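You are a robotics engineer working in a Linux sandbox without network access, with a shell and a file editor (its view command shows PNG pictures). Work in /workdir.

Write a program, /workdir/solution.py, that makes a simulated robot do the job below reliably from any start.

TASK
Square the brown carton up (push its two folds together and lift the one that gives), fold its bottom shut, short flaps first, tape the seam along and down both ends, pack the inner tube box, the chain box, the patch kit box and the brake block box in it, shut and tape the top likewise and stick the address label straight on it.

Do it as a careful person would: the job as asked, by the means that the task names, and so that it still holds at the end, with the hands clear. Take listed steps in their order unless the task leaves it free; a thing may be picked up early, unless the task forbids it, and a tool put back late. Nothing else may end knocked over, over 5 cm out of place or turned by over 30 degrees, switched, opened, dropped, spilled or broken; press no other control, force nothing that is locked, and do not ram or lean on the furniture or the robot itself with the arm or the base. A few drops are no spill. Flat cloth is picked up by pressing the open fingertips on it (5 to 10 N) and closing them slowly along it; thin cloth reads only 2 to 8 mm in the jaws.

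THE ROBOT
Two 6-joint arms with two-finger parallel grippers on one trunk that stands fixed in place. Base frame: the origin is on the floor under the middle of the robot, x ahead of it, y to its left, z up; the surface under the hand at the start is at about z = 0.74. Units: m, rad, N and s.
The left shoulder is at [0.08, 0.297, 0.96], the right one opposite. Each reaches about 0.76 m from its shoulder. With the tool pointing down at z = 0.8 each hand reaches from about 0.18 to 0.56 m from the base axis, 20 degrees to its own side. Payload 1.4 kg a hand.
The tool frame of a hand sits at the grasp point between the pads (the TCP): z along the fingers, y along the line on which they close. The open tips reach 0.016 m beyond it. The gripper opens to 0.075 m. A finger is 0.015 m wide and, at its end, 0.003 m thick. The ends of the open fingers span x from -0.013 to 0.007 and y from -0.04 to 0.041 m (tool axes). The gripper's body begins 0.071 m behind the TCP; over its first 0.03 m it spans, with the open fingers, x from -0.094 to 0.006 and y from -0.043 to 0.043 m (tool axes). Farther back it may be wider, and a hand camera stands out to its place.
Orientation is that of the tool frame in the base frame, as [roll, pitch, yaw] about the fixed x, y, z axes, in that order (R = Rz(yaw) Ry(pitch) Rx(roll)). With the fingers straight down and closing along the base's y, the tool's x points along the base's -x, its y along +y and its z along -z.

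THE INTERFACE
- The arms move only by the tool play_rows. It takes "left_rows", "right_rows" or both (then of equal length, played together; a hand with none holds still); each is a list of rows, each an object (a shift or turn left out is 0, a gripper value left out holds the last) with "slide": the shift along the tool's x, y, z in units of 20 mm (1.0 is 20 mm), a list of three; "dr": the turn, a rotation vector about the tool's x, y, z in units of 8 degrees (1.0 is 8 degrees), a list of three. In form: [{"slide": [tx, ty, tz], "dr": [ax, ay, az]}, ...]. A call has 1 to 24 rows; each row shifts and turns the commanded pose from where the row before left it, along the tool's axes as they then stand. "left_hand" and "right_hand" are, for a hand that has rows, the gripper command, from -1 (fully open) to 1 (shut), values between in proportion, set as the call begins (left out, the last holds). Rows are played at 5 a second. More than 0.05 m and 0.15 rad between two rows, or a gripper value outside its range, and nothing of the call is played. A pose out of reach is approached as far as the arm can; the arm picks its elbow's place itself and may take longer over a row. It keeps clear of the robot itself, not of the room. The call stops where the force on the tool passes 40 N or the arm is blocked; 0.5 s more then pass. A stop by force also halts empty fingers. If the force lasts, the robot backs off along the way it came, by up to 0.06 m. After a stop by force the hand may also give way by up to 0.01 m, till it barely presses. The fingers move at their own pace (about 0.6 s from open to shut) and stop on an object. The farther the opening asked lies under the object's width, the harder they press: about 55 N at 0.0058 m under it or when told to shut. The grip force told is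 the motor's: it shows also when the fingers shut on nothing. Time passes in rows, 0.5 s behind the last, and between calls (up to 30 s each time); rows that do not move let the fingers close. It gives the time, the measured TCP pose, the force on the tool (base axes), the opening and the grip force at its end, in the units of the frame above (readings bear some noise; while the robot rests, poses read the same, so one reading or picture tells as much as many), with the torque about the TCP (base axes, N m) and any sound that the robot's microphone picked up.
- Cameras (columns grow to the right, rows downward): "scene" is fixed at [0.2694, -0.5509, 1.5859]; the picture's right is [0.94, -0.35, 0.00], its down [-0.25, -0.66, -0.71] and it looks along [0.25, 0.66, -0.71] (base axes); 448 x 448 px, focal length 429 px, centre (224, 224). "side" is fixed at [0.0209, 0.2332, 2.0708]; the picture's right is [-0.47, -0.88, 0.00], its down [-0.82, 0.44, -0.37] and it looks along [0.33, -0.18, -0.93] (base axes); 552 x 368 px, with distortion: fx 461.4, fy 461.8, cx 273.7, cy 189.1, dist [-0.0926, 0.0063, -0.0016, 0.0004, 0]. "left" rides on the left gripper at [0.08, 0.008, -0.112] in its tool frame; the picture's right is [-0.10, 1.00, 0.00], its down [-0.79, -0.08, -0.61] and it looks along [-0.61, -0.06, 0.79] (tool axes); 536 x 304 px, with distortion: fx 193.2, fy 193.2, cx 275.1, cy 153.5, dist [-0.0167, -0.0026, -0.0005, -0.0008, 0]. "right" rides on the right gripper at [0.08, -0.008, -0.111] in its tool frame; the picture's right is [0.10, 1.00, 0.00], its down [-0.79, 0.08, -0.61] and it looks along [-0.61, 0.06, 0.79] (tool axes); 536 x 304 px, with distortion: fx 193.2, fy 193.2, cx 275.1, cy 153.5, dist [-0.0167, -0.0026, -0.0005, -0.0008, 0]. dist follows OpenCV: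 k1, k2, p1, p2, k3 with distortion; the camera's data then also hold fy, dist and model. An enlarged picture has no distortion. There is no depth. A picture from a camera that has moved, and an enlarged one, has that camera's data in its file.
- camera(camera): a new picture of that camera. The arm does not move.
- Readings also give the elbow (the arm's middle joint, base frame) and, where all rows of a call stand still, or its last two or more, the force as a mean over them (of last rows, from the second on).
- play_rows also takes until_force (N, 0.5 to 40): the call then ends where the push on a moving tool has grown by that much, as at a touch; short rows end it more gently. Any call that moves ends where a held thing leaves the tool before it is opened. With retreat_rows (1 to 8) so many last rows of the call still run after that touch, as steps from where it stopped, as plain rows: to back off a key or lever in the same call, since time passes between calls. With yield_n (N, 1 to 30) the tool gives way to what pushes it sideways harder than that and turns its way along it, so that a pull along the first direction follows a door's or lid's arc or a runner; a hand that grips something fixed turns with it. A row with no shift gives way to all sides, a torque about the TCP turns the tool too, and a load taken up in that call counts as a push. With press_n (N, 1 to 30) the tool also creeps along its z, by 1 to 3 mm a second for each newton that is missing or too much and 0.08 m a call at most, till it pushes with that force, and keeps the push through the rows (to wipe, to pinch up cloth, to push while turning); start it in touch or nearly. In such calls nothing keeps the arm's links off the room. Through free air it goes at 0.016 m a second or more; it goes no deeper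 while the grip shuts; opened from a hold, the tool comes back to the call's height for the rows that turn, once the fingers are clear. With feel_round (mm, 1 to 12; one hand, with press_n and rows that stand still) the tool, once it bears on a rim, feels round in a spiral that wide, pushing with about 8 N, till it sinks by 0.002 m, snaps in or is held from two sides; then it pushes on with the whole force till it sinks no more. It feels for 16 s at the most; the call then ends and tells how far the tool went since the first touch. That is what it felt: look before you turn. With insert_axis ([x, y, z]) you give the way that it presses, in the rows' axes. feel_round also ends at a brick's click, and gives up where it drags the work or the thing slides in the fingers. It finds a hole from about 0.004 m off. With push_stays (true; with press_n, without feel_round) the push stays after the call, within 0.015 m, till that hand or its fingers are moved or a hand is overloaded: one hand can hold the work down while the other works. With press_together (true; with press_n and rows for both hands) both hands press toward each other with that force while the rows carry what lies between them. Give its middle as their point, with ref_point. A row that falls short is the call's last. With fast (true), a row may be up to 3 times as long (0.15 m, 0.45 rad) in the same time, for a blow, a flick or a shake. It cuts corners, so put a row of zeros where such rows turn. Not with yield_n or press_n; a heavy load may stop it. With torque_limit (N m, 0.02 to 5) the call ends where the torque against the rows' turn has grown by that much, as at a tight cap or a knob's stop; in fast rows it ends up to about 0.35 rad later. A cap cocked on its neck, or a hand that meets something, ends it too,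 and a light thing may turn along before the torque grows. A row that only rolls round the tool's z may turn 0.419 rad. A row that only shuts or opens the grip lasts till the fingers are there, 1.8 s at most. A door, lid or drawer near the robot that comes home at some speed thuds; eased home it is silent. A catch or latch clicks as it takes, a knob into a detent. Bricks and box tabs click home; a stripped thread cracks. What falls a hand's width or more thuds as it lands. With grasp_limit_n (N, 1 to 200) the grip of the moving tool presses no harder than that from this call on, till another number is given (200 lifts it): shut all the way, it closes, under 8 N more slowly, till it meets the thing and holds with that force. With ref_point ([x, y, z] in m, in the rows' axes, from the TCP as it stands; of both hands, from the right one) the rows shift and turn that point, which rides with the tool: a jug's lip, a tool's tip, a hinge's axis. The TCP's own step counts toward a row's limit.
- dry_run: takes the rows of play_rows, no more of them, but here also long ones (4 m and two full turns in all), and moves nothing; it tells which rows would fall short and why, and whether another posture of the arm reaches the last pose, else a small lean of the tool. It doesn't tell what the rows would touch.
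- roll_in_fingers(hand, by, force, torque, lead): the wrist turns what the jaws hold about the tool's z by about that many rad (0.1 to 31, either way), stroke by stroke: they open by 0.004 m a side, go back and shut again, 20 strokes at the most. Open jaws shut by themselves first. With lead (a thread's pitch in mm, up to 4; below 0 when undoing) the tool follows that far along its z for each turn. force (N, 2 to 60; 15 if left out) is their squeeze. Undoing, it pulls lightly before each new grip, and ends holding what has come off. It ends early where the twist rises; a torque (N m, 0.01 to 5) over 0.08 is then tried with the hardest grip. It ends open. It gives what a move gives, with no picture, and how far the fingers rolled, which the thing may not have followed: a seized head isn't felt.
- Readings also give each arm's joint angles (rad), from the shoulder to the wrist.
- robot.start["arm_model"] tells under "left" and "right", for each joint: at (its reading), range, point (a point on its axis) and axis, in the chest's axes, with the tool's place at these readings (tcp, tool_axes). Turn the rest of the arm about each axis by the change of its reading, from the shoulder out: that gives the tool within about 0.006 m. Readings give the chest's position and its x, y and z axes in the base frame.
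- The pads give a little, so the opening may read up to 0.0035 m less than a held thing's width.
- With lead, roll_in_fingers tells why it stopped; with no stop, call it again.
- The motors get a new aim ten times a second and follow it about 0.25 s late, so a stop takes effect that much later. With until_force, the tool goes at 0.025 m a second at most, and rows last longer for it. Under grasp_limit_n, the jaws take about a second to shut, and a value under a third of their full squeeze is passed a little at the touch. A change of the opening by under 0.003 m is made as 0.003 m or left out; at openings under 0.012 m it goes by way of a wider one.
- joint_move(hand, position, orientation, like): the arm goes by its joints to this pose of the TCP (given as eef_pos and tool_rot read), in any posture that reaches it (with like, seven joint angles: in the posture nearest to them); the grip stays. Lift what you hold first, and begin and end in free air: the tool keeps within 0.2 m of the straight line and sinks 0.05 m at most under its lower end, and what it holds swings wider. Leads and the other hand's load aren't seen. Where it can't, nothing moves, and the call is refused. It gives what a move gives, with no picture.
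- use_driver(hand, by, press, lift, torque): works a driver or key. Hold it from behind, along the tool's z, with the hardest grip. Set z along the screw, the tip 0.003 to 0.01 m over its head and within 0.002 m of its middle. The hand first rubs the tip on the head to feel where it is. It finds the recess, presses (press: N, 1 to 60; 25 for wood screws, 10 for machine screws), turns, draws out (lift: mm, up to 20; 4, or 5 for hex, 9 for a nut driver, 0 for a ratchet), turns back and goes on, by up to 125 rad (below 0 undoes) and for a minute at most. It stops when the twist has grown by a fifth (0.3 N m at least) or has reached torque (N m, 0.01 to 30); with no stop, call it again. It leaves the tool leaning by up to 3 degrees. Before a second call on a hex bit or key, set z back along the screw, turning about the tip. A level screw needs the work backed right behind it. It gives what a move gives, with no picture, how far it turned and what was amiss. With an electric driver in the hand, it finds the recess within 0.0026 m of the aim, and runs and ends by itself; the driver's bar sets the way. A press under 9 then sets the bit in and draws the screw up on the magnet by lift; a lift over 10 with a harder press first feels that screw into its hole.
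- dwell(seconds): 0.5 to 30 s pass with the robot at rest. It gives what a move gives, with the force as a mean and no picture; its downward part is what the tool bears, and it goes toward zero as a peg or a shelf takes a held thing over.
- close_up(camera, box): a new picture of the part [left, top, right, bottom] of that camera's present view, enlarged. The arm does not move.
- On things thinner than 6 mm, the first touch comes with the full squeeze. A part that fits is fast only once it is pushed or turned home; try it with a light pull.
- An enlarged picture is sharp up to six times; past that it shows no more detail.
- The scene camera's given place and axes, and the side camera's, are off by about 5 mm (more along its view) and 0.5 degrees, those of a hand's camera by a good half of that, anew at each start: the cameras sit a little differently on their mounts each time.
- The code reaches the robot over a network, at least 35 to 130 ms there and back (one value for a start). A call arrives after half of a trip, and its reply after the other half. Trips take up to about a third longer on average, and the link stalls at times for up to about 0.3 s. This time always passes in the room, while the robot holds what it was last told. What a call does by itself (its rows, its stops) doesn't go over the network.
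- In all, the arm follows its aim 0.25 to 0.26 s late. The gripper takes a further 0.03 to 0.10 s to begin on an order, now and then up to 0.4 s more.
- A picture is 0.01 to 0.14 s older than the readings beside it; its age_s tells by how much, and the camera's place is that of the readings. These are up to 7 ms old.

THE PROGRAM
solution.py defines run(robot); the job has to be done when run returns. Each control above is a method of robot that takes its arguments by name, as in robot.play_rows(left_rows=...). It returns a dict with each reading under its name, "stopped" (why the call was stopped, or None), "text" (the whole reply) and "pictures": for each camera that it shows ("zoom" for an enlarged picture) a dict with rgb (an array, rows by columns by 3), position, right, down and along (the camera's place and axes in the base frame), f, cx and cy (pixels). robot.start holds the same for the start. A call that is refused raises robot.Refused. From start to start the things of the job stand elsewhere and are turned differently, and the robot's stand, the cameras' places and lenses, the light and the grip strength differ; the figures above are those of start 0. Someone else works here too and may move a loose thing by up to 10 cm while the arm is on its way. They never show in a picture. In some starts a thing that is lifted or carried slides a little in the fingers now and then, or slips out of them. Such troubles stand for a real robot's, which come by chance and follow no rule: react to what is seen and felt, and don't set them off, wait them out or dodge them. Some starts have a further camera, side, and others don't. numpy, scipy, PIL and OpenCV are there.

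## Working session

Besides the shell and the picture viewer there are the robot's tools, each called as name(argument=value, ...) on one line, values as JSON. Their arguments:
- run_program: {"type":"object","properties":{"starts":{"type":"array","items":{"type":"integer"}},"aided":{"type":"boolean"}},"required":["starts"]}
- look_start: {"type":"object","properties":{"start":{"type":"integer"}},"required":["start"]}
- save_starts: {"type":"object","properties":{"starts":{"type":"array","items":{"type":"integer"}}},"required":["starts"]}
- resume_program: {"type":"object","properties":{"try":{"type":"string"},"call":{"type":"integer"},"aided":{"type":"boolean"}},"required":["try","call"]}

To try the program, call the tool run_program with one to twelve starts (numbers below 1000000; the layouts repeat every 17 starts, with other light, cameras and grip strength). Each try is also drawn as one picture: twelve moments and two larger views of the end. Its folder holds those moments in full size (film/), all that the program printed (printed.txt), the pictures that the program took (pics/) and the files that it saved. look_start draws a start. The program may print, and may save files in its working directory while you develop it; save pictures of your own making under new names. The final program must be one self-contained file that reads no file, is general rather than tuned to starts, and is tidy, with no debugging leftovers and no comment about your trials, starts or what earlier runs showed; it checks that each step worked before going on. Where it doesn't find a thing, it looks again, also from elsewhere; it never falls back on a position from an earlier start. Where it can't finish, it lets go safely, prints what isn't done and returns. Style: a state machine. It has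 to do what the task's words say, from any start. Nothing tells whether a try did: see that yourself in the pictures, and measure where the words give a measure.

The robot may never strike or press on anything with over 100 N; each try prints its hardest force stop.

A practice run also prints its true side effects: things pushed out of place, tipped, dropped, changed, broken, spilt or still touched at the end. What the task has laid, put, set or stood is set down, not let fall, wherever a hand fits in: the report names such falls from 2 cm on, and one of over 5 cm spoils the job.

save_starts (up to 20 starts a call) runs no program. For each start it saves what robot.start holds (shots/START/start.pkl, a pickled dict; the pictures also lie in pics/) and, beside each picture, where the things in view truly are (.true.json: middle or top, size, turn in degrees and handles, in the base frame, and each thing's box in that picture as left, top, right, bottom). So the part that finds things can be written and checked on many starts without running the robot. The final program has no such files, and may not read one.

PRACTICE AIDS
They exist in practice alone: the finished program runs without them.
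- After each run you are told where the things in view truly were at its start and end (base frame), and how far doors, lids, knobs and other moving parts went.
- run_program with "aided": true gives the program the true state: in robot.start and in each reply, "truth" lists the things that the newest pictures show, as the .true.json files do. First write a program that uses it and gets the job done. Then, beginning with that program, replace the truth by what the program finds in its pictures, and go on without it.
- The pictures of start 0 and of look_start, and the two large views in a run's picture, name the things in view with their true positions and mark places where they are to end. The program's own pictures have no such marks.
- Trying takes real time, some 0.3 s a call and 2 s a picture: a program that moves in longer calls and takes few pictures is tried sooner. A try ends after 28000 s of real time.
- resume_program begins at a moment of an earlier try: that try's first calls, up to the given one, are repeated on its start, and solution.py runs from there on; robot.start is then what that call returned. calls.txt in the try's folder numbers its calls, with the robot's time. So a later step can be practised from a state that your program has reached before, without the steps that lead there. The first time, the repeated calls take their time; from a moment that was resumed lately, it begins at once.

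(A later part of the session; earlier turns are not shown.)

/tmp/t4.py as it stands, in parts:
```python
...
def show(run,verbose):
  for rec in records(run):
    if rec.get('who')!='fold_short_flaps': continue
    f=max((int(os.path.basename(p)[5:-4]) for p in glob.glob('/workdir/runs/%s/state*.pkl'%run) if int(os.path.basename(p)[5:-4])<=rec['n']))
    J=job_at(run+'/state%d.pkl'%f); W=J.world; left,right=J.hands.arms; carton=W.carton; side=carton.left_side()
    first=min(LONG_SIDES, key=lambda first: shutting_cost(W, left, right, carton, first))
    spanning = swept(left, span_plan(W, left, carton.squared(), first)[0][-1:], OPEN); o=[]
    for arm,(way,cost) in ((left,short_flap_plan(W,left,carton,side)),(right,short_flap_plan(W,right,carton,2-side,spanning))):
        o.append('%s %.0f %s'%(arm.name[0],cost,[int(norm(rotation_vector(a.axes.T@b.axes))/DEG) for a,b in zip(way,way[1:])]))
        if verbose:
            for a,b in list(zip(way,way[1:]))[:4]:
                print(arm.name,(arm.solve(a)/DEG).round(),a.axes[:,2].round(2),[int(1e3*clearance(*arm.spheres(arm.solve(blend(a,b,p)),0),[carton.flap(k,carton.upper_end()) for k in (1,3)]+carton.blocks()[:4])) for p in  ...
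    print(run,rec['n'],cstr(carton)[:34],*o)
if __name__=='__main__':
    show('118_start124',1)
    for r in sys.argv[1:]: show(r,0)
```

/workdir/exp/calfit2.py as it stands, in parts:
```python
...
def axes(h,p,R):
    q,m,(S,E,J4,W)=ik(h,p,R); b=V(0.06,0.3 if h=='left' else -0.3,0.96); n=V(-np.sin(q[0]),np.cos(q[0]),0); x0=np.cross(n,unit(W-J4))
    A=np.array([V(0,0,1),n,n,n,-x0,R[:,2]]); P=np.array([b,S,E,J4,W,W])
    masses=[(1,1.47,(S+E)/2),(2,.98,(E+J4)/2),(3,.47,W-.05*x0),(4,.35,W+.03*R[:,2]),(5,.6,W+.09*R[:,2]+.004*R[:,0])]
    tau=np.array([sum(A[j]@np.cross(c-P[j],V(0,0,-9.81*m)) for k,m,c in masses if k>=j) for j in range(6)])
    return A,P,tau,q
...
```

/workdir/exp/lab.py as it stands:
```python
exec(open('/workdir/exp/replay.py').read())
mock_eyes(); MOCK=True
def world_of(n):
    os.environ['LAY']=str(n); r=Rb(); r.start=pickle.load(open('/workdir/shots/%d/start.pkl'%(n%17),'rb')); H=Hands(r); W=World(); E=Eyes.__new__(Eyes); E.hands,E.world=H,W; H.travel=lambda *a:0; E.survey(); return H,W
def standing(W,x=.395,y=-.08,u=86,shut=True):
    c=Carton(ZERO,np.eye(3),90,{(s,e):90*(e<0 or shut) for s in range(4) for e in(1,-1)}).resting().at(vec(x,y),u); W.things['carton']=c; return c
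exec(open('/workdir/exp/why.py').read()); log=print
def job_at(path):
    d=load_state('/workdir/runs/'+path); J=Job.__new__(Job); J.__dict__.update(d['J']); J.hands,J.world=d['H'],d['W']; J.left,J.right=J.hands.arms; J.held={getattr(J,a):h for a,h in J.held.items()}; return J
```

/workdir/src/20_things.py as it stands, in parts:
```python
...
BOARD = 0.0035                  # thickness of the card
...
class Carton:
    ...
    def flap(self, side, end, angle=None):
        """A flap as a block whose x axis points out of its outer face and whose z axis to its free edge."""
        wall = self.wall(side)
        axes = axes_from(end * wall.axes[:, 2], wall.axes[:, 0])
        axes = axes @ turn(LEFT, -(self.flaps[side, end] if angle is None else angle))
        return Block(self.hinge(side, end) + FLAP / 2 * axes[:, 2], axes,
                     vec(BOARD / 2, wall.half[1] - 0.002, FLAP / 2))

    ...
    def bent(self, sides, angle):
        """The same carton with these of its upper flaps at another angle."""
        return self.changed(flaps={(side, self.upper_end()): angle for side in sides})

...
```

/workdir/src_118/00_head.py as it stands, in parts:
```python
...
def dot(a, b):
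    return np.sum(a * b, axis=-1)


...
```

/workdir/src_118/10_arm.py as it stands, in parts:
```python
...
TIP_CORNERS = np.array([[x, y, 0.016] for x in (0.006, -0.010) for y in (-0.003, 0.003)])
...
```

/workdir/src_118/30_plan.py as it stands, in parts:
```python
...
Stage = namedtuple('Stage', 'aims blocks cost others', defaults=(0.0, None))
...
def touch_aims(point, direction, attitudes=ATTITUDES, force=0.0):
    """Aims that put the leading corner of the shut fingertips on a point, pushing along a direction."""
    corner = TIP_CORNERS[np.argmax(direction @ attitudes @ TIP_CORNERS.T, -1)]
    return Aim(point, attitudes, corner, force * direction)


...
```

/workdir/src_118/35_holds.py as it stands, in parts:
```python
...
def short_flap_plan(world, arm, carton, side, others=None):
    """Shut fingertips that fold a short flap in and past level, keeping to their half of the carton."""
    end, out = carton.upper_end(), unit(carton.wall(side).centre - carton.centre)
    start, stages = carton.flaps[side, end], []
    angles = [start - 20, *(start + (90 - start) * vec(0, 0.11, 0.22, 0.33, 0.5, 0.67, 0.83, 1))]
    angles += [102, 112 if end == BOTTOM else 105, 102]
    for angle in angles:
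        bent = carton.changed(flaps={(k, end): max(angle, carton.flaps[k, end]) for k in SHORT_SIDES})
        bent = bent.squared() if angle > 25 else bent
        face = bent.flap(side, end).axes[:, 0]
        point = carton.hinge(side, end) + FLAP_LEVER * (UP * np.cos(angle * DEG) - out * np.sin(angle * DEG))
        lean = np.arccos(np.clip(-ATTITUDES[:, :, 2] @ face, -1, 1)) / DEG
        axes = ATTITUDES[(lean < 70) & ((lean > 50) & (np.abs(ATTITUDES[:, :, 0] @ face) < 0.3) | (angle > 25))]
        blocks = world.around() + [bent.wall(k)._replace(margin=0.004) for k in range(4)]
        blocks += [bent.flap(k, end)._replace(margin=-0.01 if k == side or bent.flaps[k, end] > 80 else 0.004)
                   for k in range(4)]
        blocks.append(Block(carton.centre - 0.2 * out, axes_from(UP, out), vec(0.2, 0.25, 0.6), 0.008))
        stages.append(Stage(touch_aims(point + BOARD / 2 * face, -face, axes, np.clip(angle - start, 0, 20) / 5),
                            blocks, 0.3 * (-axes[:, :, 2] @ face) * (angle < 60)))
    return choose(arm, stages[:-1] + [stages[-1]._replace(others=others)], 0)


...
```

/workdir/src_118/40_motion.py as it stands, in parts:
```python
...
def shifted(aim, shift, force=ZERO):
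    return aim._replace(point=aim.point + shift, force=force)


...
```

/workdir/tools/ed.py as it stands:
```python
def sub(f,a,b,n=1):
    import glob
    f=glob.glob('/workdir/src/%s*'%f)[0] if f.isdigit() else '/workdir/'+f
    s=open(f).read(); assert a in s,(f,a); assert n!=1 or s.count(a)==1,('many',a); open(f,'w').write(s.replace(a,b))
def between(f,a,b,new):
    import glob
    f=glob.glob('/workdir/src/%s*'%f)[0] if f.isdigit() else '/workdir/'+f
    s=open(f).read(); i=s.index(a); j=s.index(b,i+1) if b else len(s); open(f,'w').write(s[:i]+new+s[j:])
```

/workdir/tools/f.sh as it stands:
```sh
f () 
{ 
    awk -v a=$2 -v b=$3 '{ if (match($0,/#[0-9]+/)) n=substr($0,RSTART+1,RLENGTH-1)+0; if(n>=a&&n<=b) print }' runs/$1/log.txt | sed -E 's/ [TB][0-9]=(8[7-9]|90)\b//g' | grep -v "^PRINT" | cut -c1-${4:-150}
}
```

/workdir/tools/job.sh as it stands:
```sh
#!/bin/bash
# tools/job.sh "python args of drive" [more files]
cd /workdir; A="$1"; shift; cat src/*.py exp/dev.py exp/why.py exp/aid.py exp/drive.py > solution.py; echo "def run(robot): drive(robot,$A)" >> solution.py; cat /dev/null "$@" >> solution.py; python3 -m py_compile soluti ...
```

```bash
cd /workdir; source tools/f.sh; f 120_start124 0 999 150 | grep -v "take_stock [gicpb][unhar][nna t]"
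```

```text
=== #184 fold_short_flaps t=350 cpu=0 
#194 fold_short_flaps carton 0.393 -0.093 0.871 u89 z-1.00 th89 T1=-3 T3=3 | off 5 slr 7.62/0.21 1s -1 +1 -1 yaw+0.7 th-0 T1+3 B1+4 B3+5 
#198 fold_short_flaps carton 0.400 -0.099 0.871 u92 z-1.00 th76 B0=13 B2=17 | off 10 slr 5.71/0.13 1s -5 +2 -1 yaw+0.4 th-1 T2+3 B2-3 B3+7 
TROUBLE the carton has gone askew #199 ['fold_short_flaps:2439']
l [0.395 0.038 0.965] err [ 2 -1 -1] dq [ 0.1 -0.5  0.1 -0.4 -0.8  0.8] F [-0.7  1.   3.3] w 0.0000
r [ 0.387 -0.227  0.966] err [-2  0  1] dq [-0.3  0.2  0.7 -0.1  0.9 -0.9] F [-0.   0.7 -0.6] w 0.0000
=== #199 take_stock t=378 cpu=5 
#219 take_stock carton 0.398 -0.100 0.871 u93 z-1.00 th76 T1=-3 B2=4 | off 3 lslr 18.33/0.71 5s -5 +4 -1 yaw+0.5 th-0 B0+3 B2-4 
=== #230 true_up t=470 cpu=15 
#240 true_up carton 0.398 -0.099 0.871 u93 z-1.00 th76 T1=-2 B2=4 T3=3 | off 3 slr 3.18/0.10 1s -6 +5 -1 yaw+0.2 th+0 B2-4 <<<<9
#249 true_up carton 0.397 -0.094 0.871 u90 z-1.00 th87 T1=-2 T3=3 | off 10 slr 3.42/0.08 1s -6 +4 -1 yaw+0.1 th-0 B0+3 B2-4 
=== #249 fold_short_flaps t=498 cpu=21 
#259 fold_short_flaps carton 0.397 -0.094 0.871 u90 z-1.00 th87 T3=4 | off 4 slr 7.46/0.22 1s -3 +1 -1 yaw+0.4 th-0 B2-3 B3+6 
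#263 fold_short_flaps carton 0.404 -0.101 0.871 u93 z-1.00 th74 B0=13 B1=-2 B2=17 T3=3 | off 14 slr 5.51/0.13 1s -5 +2 -1 yaw+0.4 th-1 T2+3 B2-3 B3+7 
TROUBLE the carton has gone askew #264 ['fold_short_flaps:2439']
l [0.396 0.036 0.966] err [ 2 -1 -1] dq [ 0.1 -0.6  0.3 -0.5 -0.8  0.7] F [-0.6  0.8  3. ] w 0.0000
r [ 0.39  -0.226  0.965] err [-4  1  0] dq [-0.3  0.7 -0.2  0.4  0.9 -0.8] F [-0.3 -0.   0.8] w 0.0000
=== #264 take_stock t=528 cpu=26 
#284 take_stock carton 0.402 -0.102 0.871 u94 z-1.00 th73 B2=5 | off 2 lslr 17.50/0.65 5s -4 +3 -1 yaw+0.2 th+0 B0+3 B2-3 
=== #284 true_up t=575 cpu=34 
#294 true_up carton 0.402 -0.101 0.871 u94 z-1.00 th73 B2=5 T3=3 | off 6 slr 2.76/0.13 1s -1 +3 -1 yaw-1.7 th+2 T1+3 B1+4 B3+13 <<<<13
#303 true_up carton 0.386 -0.097 0.871 u87 z-1.00 th90 B2=4 T3=3 | off 6 slr 3.60/0.10 1s -5 +3 -1 yaw+0.2 th-0  
=== #303 fold_short_flaps t=608 cpu=40 
#313 fold_short_flaps carton 0.386 -0.097 0.871 u87 z-1.00 th90 B2=4 T3=3 | off 2 slr 7.30/0.25 1s -4 +2 -1 yaw-0.1 th+1 B3+6 
#317 fold_short_flaps carton 0.387 -0.099 0.871 u87 z-1.00 th88 B0=16 B2=21 T3=2 | off 3 slr 6.61/0.15 1s -3 +1 -1 yaw+0.4 th-1 B1+3 T2+3 B3+7 
#323 confirm carton 0.388 -0.099 0.871 u87 z-1.00 th88 B0=65 B2=111 | off 3 slr 7.52/0.21 1s -2 +1 -1 yaw+0.2 th+1 B1+4 
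#331 confirm carton 0.387 -0.100 0.871 u87 z-1.00 th88 B0=104 B2=104 | off 5 slr 8.64/0.09 0s -4 -1 -1 yaw+0.3 th+1 T0-5 B1+3 B2-4 B3+5 
=== end #331
```

```bash
cd /workdir; export OMP_NUM_THREADS=1; sed -i 's/\[int(norm(rotation_vector(a.axes.T@b.axes))\/DEG) for a,b in zip(way,way\[1:\])\]/[int(1e3*((a.point+a.axes@(TIP_CORNERS.mean(0)-a.at)-carton.centre)@carton.lid().axes[:,1])) for a in way]/' /tmp/t4.py; sed -i "s/show('118_start124',1)/show('118_start124',0)/" /tmp/t4.py; python3 /tmp/t4.py 118_start123 118_start126  118_start164 2>&1 | cut -c1-200
```

```text
118_start124 194 0.388 -0.091 0.870 u89 z-1.00 th88 l 2 [5, 5, 5, 4, 4, -7, -7, -7, -3, -3, -3, -3] r 5 [7, 7, -6, -6, -5, -5, -5, -7, 4, 4, 4, -7]
118_start123 181 0.379 -0.092 0.870 u89 z-1.00 th90 l 3 [6, 6, 6, 4, 4, -7, -7, -7, -3, -3, -3, -3] r 7 [3, 3, -5, -5, -5, -7, -4, -4, -4, -4, -6, -6]
118_start123 640 0.385 -0.091 0.792 u89 z1.00 th89  l 3 [6, 6, 6, 4, 4, -7, -7, -7, -3, -3, -3, -3] r 9 [-8, -8, -8, -7, 5, -8, -5, -5, -5, -6, -7, -6]
118_start126 234 0.414 -0.090 0.870 u89 z-1.00 th89 l 3 [5, 5, 5, 4, 4, -7, -7, -7, -3, -3, -3, -3] r 5 [-7, -7, -6, -6, -6, -6, -7, -6, -6, -6, -6, -7]
118_start126 668 0.411 -0.090 0.792 u90 z1.00 th91  l 3 [5, 5, 5, 4, 4, -7, -7, -7, -3, -3, -3, -3] r 5 [-7, -7, -6, -6, -6, -6, -7, -6, -6, -6, -6, -7]
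118_start164 198 0.395 -0.094 0.870 u89 z-1.00 th90 l 3 [6, 6, 6, 4, 4, -7, -7, -7, -3, -3, -3, -3] r 5 [-7, -7, -7, -7, 5, -7, -5, -5, -5, -5, -6, -7]
118_start164 637 0.387 -0.090 0.792 u89 z1.00 th89  l 2 [6, 6, 6, 4, 4, -7, -7, -7, -3, -3, -3, -3] r 5 [-8, -8, -8, -7, 5, -8, -5, -5, -5, -5, -6, -7]
```

```bash
cd /workdir/tools; python3 - <<'EOF'
from ed import *
sub('35','''        face = bent.flap(side, end).axes[:, 0]
''','''        face, across, _ = bent.flap(side, end).axes.T
''')
sub('35','''        stages.append(Stage(touch_aims(point + BOARD / 2 * face, -face, axes, np.clip(angle - start, 0, 20) / 5),
                            blocks, 0.3 * (-axes[:, :, 2] @ face) * (angle < 60)))
''','''        aims = touch_aims(point + BOARD / 2 * face, -face, axes, np.clip(angle - start, 0, 20) / 5)
        # The middle of the fingertips keeps to the middle of the flap whichever corner leads, or they would drag it aside.
        aside = np.outer(dot(across @ axes, aims.at - TIP_CORNERS.mean(0)), across)
        stages.append(Stage(shifted(aims, aside, aims.force), blocks, 0.3 * (-axes[:, :, 2] @ face) * (angle < 60)))
''')
EOF
cd ..; export OMP_NUM_THREADS=1; python3 /tmp/t4.py 118_start123  2>&1 | cut -c1-200; tools/job.sh "'/workdir/runs/118_start124/state184.pkl',until='fold_long_flaps',trace=True"
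```

```text
118_start124 194 0.388 -0.091 0.870 u89 z-1.00 th88 l 2 [0, 0, 0, 0, 0, 0, 0, 0, 0, 0, 0, 0] r 5 [0, 0, 0, 0, 0, 0, 0, 0, 0, 0, 0, 0]
118_start123 181 0.379 -0.092 0.870 u89 z-1.00 th90 l 2 [0, 0, 0, 0, 0, 0, 0, 0, 0, 0, 0, 0] r 8 [0, 0, 0, 0, 0, 0, 0, 0, 0, 0, 0, 0]
118_start123 640 0.385 -0.091 0.792 u89 z1.00 th89  l 3 [0, 0, 0, 0, 0, 0, 0, 0, 0, 0, 0, 0] r 8 [0, 0, 0, 0, 0, 0, 0, 0, 0, 0, 0, 0]
```

resume_program(try="118_start124", call=184, aided=true)

```text
start 124: the program ran to its end; ended at 723 s after 249 calls; force stops 0; side effects: spares carton left bottom is still touched; spares carton right bottom is still touched; picture: runs/121_start124/film.png
truly, at the start (base frame, m): brown carton middle [0.415, -0.051, 0.742], turned -88.0 degrees; inner tube box middle [0.331, 0.156, 0.761], turned -46.0 degrees; brown carton inside top [0.371, -0.052, 0.823], turned -88.0 degrees; chain box middle [0.324, 0.282, 0.755], turned 25.0 degrees; patch kit box middle [0.446, 0.122, 0.752], turned -42.0 degrees; brake block box middle [0.469, 0.213, 0.755], turned -114.0 degrees; address label middle [0.585, 0.239, 0.815], turned -120.0 degrees; brown carton left bottom flap middle [0.327, -0.024, 0.748], turned to 0.0 degrees (shut 90.0, open 0.0); brown carton front bottom flap middle [0.324, -0.054, 0.742], turned to 0.0 degrees (shut 90.0, open 0.0); brown carton left wall middle [0.414, -0.021, 0.748], turned to 2.0 degrees (shut 90.0, open 0.0); brown carton back bottom flap middle [0.33, -0.214, 0.751], turned to 0.0 degrees (shut 90.0, open 0.0); brown carton back wall middle [0.422, -0.21, 0.751], turned to 178.0 degrees (shut 90.0, open 0.0); brown carton left top flap middle [0.501, -0.017, 0.748], turned to 0.0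 degrees (shut 90.0, open 0.0); brown carton front top flap middle [0.507, -0.047, 0.742], turned to 0.0 degrees (shut 90.0, open 0.0); label feeder middle [0.607, 0.226, 0.777], turned -120.0 degrees; brown carton back top flap middle [0.513, -0.207, 0.751], turned to 0.0 degrees (shut 90.0, open 0.0)
truly, at the end (base frame, m): brown carton middle [0.31, -0.088, 0.871], turned -90.0 degrees; inner tube box middle [0.331, 0.156, 0.761], turned -46.0 degrees; brown carton inside top [0.392, -0.088, 0.916], turned -90.0 degrees; chain box middle [0.324, 0.282, 0.755], turned 25.0 degrees; patch kit box middle [0.446, 0.122, 0.752], turned -42.0 degrees; brake block box middle [0.469, 0.213, 0.755], turned -114.0 degrees; address label middle [0.585, 0.239, 0.815], turned -120.0 degrees; brown carton left bottom flap middle [0.39, -0.019, 0.908], turned to 104.9 degrees (shut 90.0, open 0.0); brown carton right bottom flap middle [0.394, -0.164, 0.907], turned to 105.4 degrees (shut 90.0, open 0.0); brown carton front bottom flap middle [0.309, -0.088, 0.963], turned to -1.5 degrees (shut 90.0, open 0.0); brown carton back wall middle [0.474, -0.094, 0.871], turned to 92.5 degrees (shut 90.0, open 0.0); brown carton back bottom flap middle [0.475, -0.094, 0.963], turned to -1.5 degrees (shut 90.0, open 0.0); brown carton left wall middle [0.391, 0.021, 0.871], turned to 87.5 degrees (shut 90.0, open 0.0); brown carton right wall middle [0.393, -0.203, 0.871], turned to 87.5 degrees (shut 90.0, open 0.0); brown carton front top flap middle [0.312, -0.088, 0.78], turned to 2.2 degrees (shut 90.0, open 0.0); brown carton back top flap middle [0.474, -0.094, 0.78], turned to 0.2 degrees (shut 90.0, open 0.0)
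truly, parts that move: brown carton left bottom flap turns from 90 (shut) to 0 (open) degrees: 0 at the start, -0.3 to 118.6 on the way, 104.9 at the end; brown carton front bottom flap turns from 90 (shut) to 0 (open) degrees: 0 at the start, -2.3 to 0.1 on the way, -1.5 at the end; brown carton left wall turns from 90 (shut) to 0 (open) degrees: 2 at the start, 2 to 94.9 on the way, 87.5 at the end; brown carton back bottom flap turns from 90 (shut) to 0 (open) degrees: 0 at the start, -2.9 to 0 on the way, -1.5 at the end; brown carton back wall turns from 90 (shut) to 0 (open) degrees: 178 at the start, 85.1 to 178 on the way, 92.5 at the end; brown carton left top flap turns from 90 (shut) to 0 (open) degrees: 0 at the start, 0 to 0 on the way, 0 at the end; brown carton front top flap turns from 90 (shut) to 0 (open) degrees: 0 at the start, 0 to 2.2 on the way, 2.2 at the end; brown carton back top flap turns from 90 (shut) to 0 (open) degrees: 0 at the start, 0 to 1.1 on the way, 0.2 at the end
fold_short_flaps: the carton has gone askew
fold_short_flaps: the carton has gone askew
```

```bash
cd /workdir; cut -c1-120 runs/121_start124/log.txt | grep -v '^        '; source tools/f.sh; f 118_start129 150 400 170 | grep -v "take_stock [gicpb][unhar][na t]"
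```

```text
=== #184 fold_short_flaps t=350 cpu=0 
#194 fold_short_flaps carton 0.393 -0.093 0.871 u89 z-1.00 th89 T1=-3 T3=3 | off 2 slr 7.09/0.26 1s -4 +2 -1 yaw+0.0 th+
 >196 0.393 -0.093 0.871 u89 z-1.00 th89 T1=-2 T3=2 tilt 0.0 
 >198 0.393 -0.093 0.871 u89 z-1.00 th89 T1=-2 T3=2 tilt 0.0 
 >200 0.394 -0.097 0.871 u88 z-1.00 th80 B0=7 T1=-2 B2=8 T3=2 tilt 0.0  
 >202 0.395 -0.097 0.871 u89 z-1.00 th80 B0=14 T1=-2 B2=15 T3=2 tilt 0.0  
#205 fold_short_flaps carton 0.395 -0.097 0.871 u89 z-1.00 th80 B0=14 T1=-2 B2=15 T3=2 | off 5 slr 6.04/0.12 0s -5 +2 -1
 >207 0.393 -0.098 0.871 u89 z-1.00 th77 B0=4 T1=-2 B2=6 tilt -0.0  
 >209 0.393 -0.098 0.871 u90 z-1.00 th77 T1=-2 B2=3 tilt -0.0 
 >211 0.393 -0.098 0.871 u90 z-1.00 th77 T1=-2 B2=3 tilt -0.0 
PRINT fold_short_flaps: the carton has gone askew
TROUBLE the carton has gone askew #211 ['fold_short_flaps:2441']
l [0.4   0.039 0.965] err [ 1 -1 -1] dq [ 0.1 -0.5  0.3 -0.7 -0.6  0.5] F [-0.3  0.8  2.9] w 0.0000
r [ 0.377 -0.224  0.964] err [-1  1 -1] dq [-0.4  0.2  0.1  0.7  0.9 -1. ] F [-2.1 -1.8  2.9] w 0.0000
=== #211 take_stock t=382 cpu=5 
 >213 0.393 -0.098 0.871 u90 z-1.00 th77 T1=-2 B2=3 tilt -0.0 
#232 take_stock carton 0.393 -0.098 0.871 u90 z-1.00 th77 T1=-2 B2=3 | off 3 lslr 18.76/0.70 5s -4 +3 -1 yaw+0.8 th-1 B2
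#232 take_stock gun [ 0.389 -0.554  0.769] 20 | off 0 lslr 0.00/0.00 0s  
#243 take_stock gun [ 0.39  -0.556  0.769] 21 | off 3 rsrs 3.93/0.19 1s  
#243 take_stock inner tube box [0.328 0.16  0.761] -44 | off 4 lslr 2.58/0.01 0s -3 +4 +0 yaw+1.6 
#243 take_stock chain box [0.318 0.286 0.755] 26 | off 7 lslr 4.50/0.60 1s -6 +4 +0 yaw+0.9 <<<<9
#243 take_stock patch kit box [0.441 0.126 0.752] -43 | off 2 lslr 3.36/0.29 0s -5 +4 +0 yaw-0.6 
#243 take_stock brake block box [0.464 0.22  0.755] -113 | off 1 lslr 3.91/0.42 1s -5 +7 +0 yaw+1.2 <<<<10
=== #243 true_up t=473 cpu=16 
#251 true_up carton 0.393 -0.098 0.871 u90 z-1.00 th77 B2=3 T3=3 | off 2 slr 4.24/0.09 1s -6 +4 -1 yaw+0.6 th-1 B2-4 B3+
 >253 0.393 -0.098 0.871 u90 z-1.00 th77 T1=-3 B2=3 T3=3 tilt -0.0 
 >255 0.399 -0.098 0.871 u90 z-1.00 th77 T1=-3 B2=6 T3=3 tilt -0.0 
 >259 0.398 -0.095 0.871 u89 z-1.00 th79 B0=5 T1=-3 T3=3 tilt 0.0 
 >261 0.397 -0.097 0.871 u89 z-1.00 th83 B0=5 T1=-3 T3=3 tilt 0.0 
 >263 0.396 -0.092 0.871 u88 z-1.00 th87 B0=5 T1=-3 T3=3 tilt -0.0 
 >265 0.395 -0.089 0.871 u88 z-1.00 th91 B0=5 T1=-3 T3=3 tilt 0.1 
 >267 0.396 -0.084 0.872 u87 z-1.00 th95 B0=6 T1=-3 T3=3 tilt 0.1 
 >269 0.397 -0.089 0.872 u87 z-1.00 th92 B0=5 T1=-3 T3=3 tilt 0.0 
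 >272 0.394 -0.093 0.871 u89 z-1.00 th88 T1=-3 T3=3 tilt 0.0 
#275 true_up carton 0.394 -0.093 0.871 u89 z-1.00 th88 T3=3 | off 7 slr 4.26/0.10 1s -5 +3 -1 yaw+0.5 th-1  
=== #275 fold_short_flaps t=505 cpu=21 
#285 fold_short_flaps carton 0.394 -0.093 0.871 u89 z-1.00 th88 T3=3 | off 2 slr 6.99/0.21 1s -4 +1 -1 yaw+0.3 th+0 B3+3
 >287 0.394 -0.093 0.871 u89 z-1.00 th88 T3=3 tilt 0.0 
 >289 0.394 -0.093 0.871 u89 z-1.00 th88 T3=3 tilt 0.0 
 >291 0.395 -0.097 0.871 u89 z-1.00 th80 B0=8 B2=9 T3=3 tilt -0.0  
 >293 0.396 -0.097 0.871 u89 z-1.00 th80 B0=16 B2=17 T3=3 tilt -0.0  
#296 fold_short_flaps carton 0.396 -0.097 0.871 u89 z-1.00 th80 B0=16 B2=17 T3=3 | off 5 slr 6.00/0.12 0s -4 +1 -1 yaw+0
 >298 0.394 -0.098 0.871 u90 z-1.00 th77 B0=7 B2=8 tilt -0.0  
 >300 0.394 -0.098 0.871 u90 z-1.00 th77 B0=4 B2=5 tilt -0.0 
 >302 0.394 -0.098 0.871 u90 z-1.00 th77 B0=4 B2=5 tilt -0.0 
PRINT fold_short_flaps: the carton has gone askew
TROUBLE the carton has gone askew #302 ['fold_short_flaps:2441']
l [0.398 0.037 0.965] err [ 1 -1 -2] dq [ 0.2 -0.4 -0.  -0.4 -0.7  0.7] F [-0.6  1.   3.3] w 0.0000
r [ 0.38  -0.222  0.964] err [-1  2 -2] dq [-0.6  0.2  0.1  0.7  1.1 -1.2] F [-2.8 -2.8  4.5] w 0.0000
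=== #302 take_stock t=538 cpu=26 
 >304 0.394 -0.098 0.871 u90 z-1.00 th77 B0=4 B2=5 tilt -0.0 
#323 take_stock carton 0.394 -0.098 0.871 u90 z-1.00 th77 B0=4 B2=5 | off 6 lslr 18.61/0.71 5s -5 +4 -1 yaw+0.6 th-0 B0+
#323 take_stock gun [ 0.39  -0.556  0.769] 21 | off 0 lslr 0.00/0.00 1s  
#334 take_stock gun [ 0.39  -0.556  0.769] 21 | off 0 rsrs 3.90/0.17 1s  
#334 take_stock inner tube box [0.328 0.16  0.761] -45 | off 1 lslr 2.61/0.01 0s -3 +4 +0 yaw+1.0 
#334 take_stock chain box [0.318 0.287 0.755] 26 | off 1 lslr 4.58/0.62 1s -6 +5 +0 yaw+0.7 <<<<9
#334 take_stock patch kit box [0.441 0.127 0.752] -42 | off 1 lslr 3.21/0.36 0s -5 +5 +0 yaw-0.4 
#334 take_stock brake block box [0.464 0.22  0.755] -113 | off 0 lslr 3.99/0.46 1s -5 +7 +0 yaw+1.1 <<<<10
=== #334 true_up t=630 cpu=36 
#341 true_up carton 0.394 -0.098 0.871 u90 z-1.00 th77 B0=4 B2=5 T3=3 | off 1 slr 3.15/0.09 1s -6 +4 -1 yaw+0.7 th-0 B2-
 >343 0.394 -0.098 0.871 u90 z-1.00 th77 B0=4 T1=-2 B2=5 T3=3 tilt 0.0 
 >345 0.400 -0.098 0.871 u91 z-1.00 th76 B0=4 T1=-2 B2=8 T3=3 tilt -0.0 
 >349 0.399 -0.097 0.872 u90 z-1.00 th79 B0=7 T1=-2 T3=3 tilt 0.2 
 >351 0.399 -0.093 0.872 u89 z-1.00 th84 B0=7 T1=-2 T3=3 tilt 0.3 
 >353 0.398 -0.089 0.872 u89 z-1.00 th87 B0=8 T1=-2 T3=3 tilt 0.2 
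 >355 0.398 -0.085 0.873 u88 z-1.00 th92 B0=8 T1=-2 T3=3 tilt 0.6 
 >357 0.397 -0.085 0.873 u88 z-1.00 th94 B0=8 T1=-2 T3=3 tilt 0.5 
 >359 0.396 -0.088 0.872 u89 z-1.00 th91 B0=8 T1=-2 T3=3 tilt 0.1 
 >362 0.395 -0.093 0.871 u90 z-1.00 th88 B0=3 T1=-2 B2=2 T3=3 tilt -0.0 
#365 true_up carton 0.395 -0.093 0.871 u90 z-1.00 th88 B0=3 B2=2 T3=3 | off 9 slr 3.34/0.12 1s -6 +4 -1 yaw+0.3 th+0  
=== #365 fold_short_flaps t=661 cpu=41 
#374 fold_short_flaps carton 0.395 -0.093 0.871 u90 z-1.00 th88 B0=3 B2=2 T3=4 | off 3 slr 6.75/0.17 1s -4 +2 -1 yaw+0.6
 >376 0.395 -0.093 0.871 u90 z-1.00 th88 B0=3 B2=2 T3=3 tilt -0.0 
 >378 0.395 -0.093 0.871 u90 z-1.00 th88 B0=3 B2=2 T3=3 tilt -0.0 
 >380 0.394 -0.095 0.871 u90 z-1.00 th85 B0=10 B2=11 T3=3 tilt 0.0  
 >382 0.395 -0.095 0.871 u90 z-1.00 th84 B0=17 B2=19 T3=3 tilt 0.0  
#385 fold_short_flaps carton 0.394 -0.095 0.871 u90 z-1.00 th84 B0=17 B2=19 T3=3 | off 4 slr 6.08/0.12 0s -4 +1 -1 yaw+0
 >387 0.394 -0.095 0.871 u90 z-1.00 th84 B0=24 B2=29 tilt 0.0  
 >389 0.395 -0.095 0.871 u90 z-1.00 th84 B0=36 B1=-2 B2=42 tilt 0.0  
 >391 0.394 -0.093 0.871 u90 z-1.00 th86 B0=60 B1=-3 B2=63 B3=-2 tilt -0.0  
 >393 0.394 -0.091 0.871 u90 z-1.00 th87 B0=79 B2=80 tilt -0.0  
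 >395 0.394 -0.091 0.871 u90 z-1.00 th88 B0=99 B2=97 tilt 0.0  
 >397 0.394 -0.091 0.871 u90 z-1.00 th88 B0=110 B2=110 tilt 0.0  
 >399 0.394 -0.091 0.871 u90 z-1.00 th88 B0=119 B2=121 tilt 0.0  
 >401 0.394 -0.091 0.871 u90 z-1.00 th88 B0=112 B2=112 tilt 0.0  
 >403 0.394 -0.091 0.871 u90 z-1.00 th88 B0=112 B2=112 tilt 0.0  
 >405 0.394 -0.091 0.871 u90 z-1.00 th88 B0=100 B2=112 tilt 0.0  
 >407 0.394 -0.091 0.871 u90 z-1.00 th88 B0=85 B2=112 tilt 0.0  
 >409 0.394 -0.091 0.871 u90 z-1.00 th88 B0=71 B2=112 tilt -0.1  
 >411 0.394 -0.091 0.871 u90 z-1.00 th88 B0=64 B2=112 tilt -0.1  
 >413 0.394 -0.091 0.871 u90 z-1.00 th88 B0=64 B2=112 tilt -0.1  
#416 confirm carton 0.394 -0.091 0.871 u90 z-1.00 th88 B0=64 B2=112 | off 8 slr 7.27/0.22 1s -3 +1 -1 yaw+0.1 th+2 B1+4 
 >420 0.394 -0.091 0.871 u90 z-1.00 th88 B0=64 B2=112 tilt -0.1 
 >422 0.394 -0.091 0.871 u90 z-1.00 th88 B0=64 B2=112 tilt -0.1 
 >424 0.394 -0.091 0.871 u90 z-1.00 th88 B0=69 B2=112 tilt -0.1  
 >426 0.394 -0.091 0.871 u90 z-1.00 th88 B0=86 B2=112 tilt -0.1  
 >428 0.392 -0.091 0.871 u90 z-1.00 th88 B0=105 B2=112 T3=2 tilt -0.1  
 >430 0.392 -0.091 0.871 u90 z-1.00 th88 B0=105 B2=105 T3=2 tilt -0.0 
#433 confirm carton 0.392 -0.091 0.871 u90 z-1.00 th88 B0=105 B2=105 T3=2 | off 3 slr 8.54/0.09 0s -3 -1 -1 yaw+0.1 th+1
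=== end #433
#151 square_up carton 0.370 -0.080 0.822 u88 z0.00 th79  | off 8 slr 7.26/0.12 0s -2 -2 -0 yaw+0.4 th-2 T1+4 
=== #151 stand_up t=277 cpu=51 
#160 carry carton 0.370 -0.080 0.822 u88 z0.00 th79 T1=4 | off 1 slr 9.15/0.08 0s -1 -3 -0 yaw+0.4 th-1 T1-3 
#167 carry carton 0.373 -0.111 0.871 u81 z-1.00 th92  | off 35 slr 6.91/0.10 2s -1 -6 -1 yaw-1.8 th-4 B0-3 <<<<9
=== #167 true_up t=331 cpu=80 
#179 true_up carton 0.373 -0.111 0.871 u81 z-1.00 th92  | off 5 slr 3.86/0.15 1s -2 -4 -1 yaw+0.1 th-2 T0-3 B0-3 T2+3 B3+4 
#188 true_up carton 0.394 -0.115 0.871 u92 z-1.00 th87  | off 18 slr 3.66/0.12 1s -2 -3 -1 yaw-0.2 th-1 T0-3 B0-4 B1+3 B3+6 
=== #188 true_up t=380 cpu=93 
#198 true_up carton 0.394 -0.115 0.871 u92 z-1.00 th87 T3=2 | off 2 slr 3.63/0.07 0s -3 -2 -1 yaw+0.1 th-1 T0-3 B3+6 
#207 true_up carton 0.390 -0.116 0.871 u90 z-1.00 th89 T3=2 | off 9 slr 3.74/0.09 1s -3 -0 -1 yaw-0.1 th-0 T0-5 B2+8 B3+3 
=== #207 fold_short_flaps t=412 cpu=105 
#217 fold_short_flaps carton 0.390 -0.116 0.871 u90 z-1.00 th89  | off 2 slr 7.71/0.25 1s -2 -1 -1 yaw-0.3 th-0 B2-4 B3+7 
#224 confirm carton 0.400 -0.113 0.871 u89 z-1.00 th88 B0=63 B2=103 | off 15 slr 6.16/0.23 1s +1 +0 -1 yaw+0.4 th-0 B0+4 B1+5 B3+4 
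#233 confirm carton 0.399 -0.113 0.871 u90 z-1.00 th88 B0=103 B2=103 | off 5 slr 8.28/0.12 0s -3 -2 -1 yaw+0.2 th-0 B0+3 T2+3 B3+4 
=== #233 fold_long_flaps t=459 cpu=110 
#239 pinch carton 0.399 -0.113 0.871 u90 z-1.00 th88 B0=103 T2=2 B2=103 | off 5 slr 6.62/0.12 0s -3 +1 -1 yaw+1.2 th-1 B0+6 T2-3 B2-3 B3+3 
#247 fold_long_flaps carton 0.392 -0.112 0.874 u90 z-1.00 th88 B1=63 T3=3 | off 10 slr 4.42/0.19 1s -4 -1 -4 yaw+0.6 th-0 T1-3 B3+15 <<<<15
#254 pinch carton 0.392 -0.112 0.874 u90 z-1.00 th88 T0=-2 B1=63 T3=5 | off 3 slr 3.02/0.14 1s -2 -2 -4 yaw+0.7 th+0 T1-3 
TROUBLE the jaws missed a flap #256 ['fold_long_flaps:2471', 'pinch:2452']
l [ 0.322 -0.016  0.979] err [2 0 2] dq [-0.2 -0.3  0.2  0.8  0.4  0.5] F [ 0.1 -2.4 -1.5] w 0.0000
r [ 0.427 -0.212  0.947] err [ 0 -1  2] dq [ 0.1  0.5 -0.  -0.4  0.6 -0.3] F [ 0.3  2.  -0.2] w 0.0026
=== #256 take_stock t=492 cpu=113 
#283 take_stock carton 0.459 -0.177 0.871 u88 z-1.00 th89 T0=-3 B0=84 T1=-2 B1=32 | off 102 lslr 16.23/0.77 5s -0 -5 -1 yaw+0.3 th-1 B0-36 T1+7 B1+4 T2+3 B2-27 <<<<11
=== #283 stand_up t=572 cpu=123 
#292 carry carton 0.459 -0.177 0.871 u88 z-1.00 th89 B0=84 T1=5 B1=32 | off 0 slr 5.74/0.45 1s -0 -4 -1 yaw+0.1 th+1 B0-36 B1+5 B2-21 <<<<11
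#298 carry carton 0.388 -0.108 0.871 u86 z-1.00 th89 B0=84 T1=5 B1=32 | off 9 slr 5.63/0.42 2s +1 -0 -1 yaw-0.0 th+1 B0-35 B1+4 B2-19 <<<<10
=== #298 fold_short_flaps t=615 cpu=137 
#307 fold_short_flaps carton 0.388 -0.108 0.871 u86 z-1.00 th89 B0=84 T1=3 B1=32 | off 3 slr 6.39/0.21 1s -2 -3 -1 yaw+0.0 th-0 B0-33 B2-17 B3+4 <<<<10
#313 confirm carton 0.397 -0.107 0.871 u88 z-1.00 th88 B0=98 B1=36 B2=102 | off 12 slr 6.31/0.29 1s -3 -4 -1 yaw-0.0 th+0 T0-4 B0-32 T2+3 <<<<10
#323 confirm carton 0.398 -0.107 0.871 u87 z-1.00 th88 T0=-4 B0=104 T1=2 B1=36 T2=3 B2=106 | off 1 slr 8.12/0.21 1s -3 -3 -1 yaw+0.3 th-1 B0-7 B2-17 B3+4 
=== #323 fold_long_flaps t=664 cpu=143 
#329 pinch carton 0.398 -0.107 0.871 u87 z-1.00 th88 T0=-5 B0=104 T1=2 B1=36 T2=3 B2=106 | off 6 slr 7.25/0.16 1s +1 -3 -1 yaw+1.0 th-3 B0-7 B2-21 
#337 fold_long_flaps carton 0.397 -0.107 0.872 u88 z-1.00 th88 T0=-4 B1=64 | off 5 slr 4.79/0.15 1s -3 -2 -2 yaw+0.7 th-1 T2+3 B3+15 <<<<15
#344 pinch carton 0.397 -0.107 0.873 u88 z-1.00 th88 T0=-6 B1=64 | off 0 slr 3.31/0.14 1s -2 -2 -2 yaw+0.4 th-0  
TROUBLE the jaws missed a flap #346 ['fold_long_flaps:2471', 'pinch:2452']
l [ 0.332 -0.007  0.979] err [ 2 -2  2] dq [-0.2 -0.2 -0.   1.2  0.4  0.7] F [-0.1 -2.2 -1.8] w 0.0000
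r [ 0.425 -0.212  0.946] err [ 0 -1  0] dq [ 0.1  0.2  0.2 -0.9  0.5 -0.1] F [0.3 1.3 0.4] w 0.0026
=== #346 take_stock t=694 cpu=146 
#373 take_stock carton 0.405 -0.138 0.871 u78 z-1.00 th89 T0=-7 B0=84 B1=35 | off 52 lslr 18.11/0.57 5s -2 -3 -1 yaw+0.2 th-1 T0+5 B0-38 T2+3 <<<<12
=== #373 fold_short_flaps t=772 cpu=157 
#383 fold_short_flaps carton 0.405 -0.138 0.871 u78 z-1.00 th89 B0=84 B1=35 T3=3 | off 2 slr 6.77/0.24 1s -2 -1 -1 yaw+0.1 th-2 B0-39 B2+4 <<<<12
#389 confirm carton 0.405 -0.138 0.871 u78 z-1.00 th89 B0=84 B1=35 B2=103 | off 7 slr 6.10/0.42 1s -2 -5 -1 yaw+0.2 th+0 B0-21 T2+4 B2-4 B3+3 
#399 confirm carton 0.404 -0.138 0.871 u78 z-1.00 th89 T0=-3 B0=103 B1=35 B2=106 | off 1 slr 8.13/0.14 0s -3 -5 -1 yaw+0.2 th+0 B0-7 T2+5 B2-16 B3+4 
=== #399 fold_long_flaps t=828 cpu=163 
```

```bash
cd /workdir; ls; wc -l src/*.py; cat tools/job.sh; cat tools/f.sh
```

```text
__pycache__
exp
pics
runs
shots
solution.py
src
src_094
src_104
src_107
src_110
src_111
src_115
src_117
src_118
start0
tools
view
    84 src/00_head.py
   169 src/10_arm.py
   246 src/20_things.py
   181 src/30_plan.py
   553 src/35_holds.py
   181 src/40_motion.py
   223 src/50_vision.py
   349 src/55_eyes.py
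   787 src/60_steps.py
  2773 total
#!/bin/bash
# tools/job.sh "python args of drive" [more files]
cd /workdir; A="$1"; shift; cat src/*.py exp/dev.py exp/why.py exp/aid.py exp/drive.py > solution.py; echo "def run(robot): drive(robot,$A)" >> solution.py; cat /dev/null "$@" >> solution.py; python3 -m py_compile solution.py
f () 
{ 
    awk -v a=$2 -v b=$3 '{ if (match($0,/#[0-9]+/)) n=substr($0,RSTART+1,RLENGTH-1)+0; if(n>=a&&n<=b) print }' runs/$1/log.txt | sed -E 's/ [TB][0-9]=(8[7-9]|90)\b//g' | grep -v "^PRINT" | cut -c1-${4:-150}
}
```

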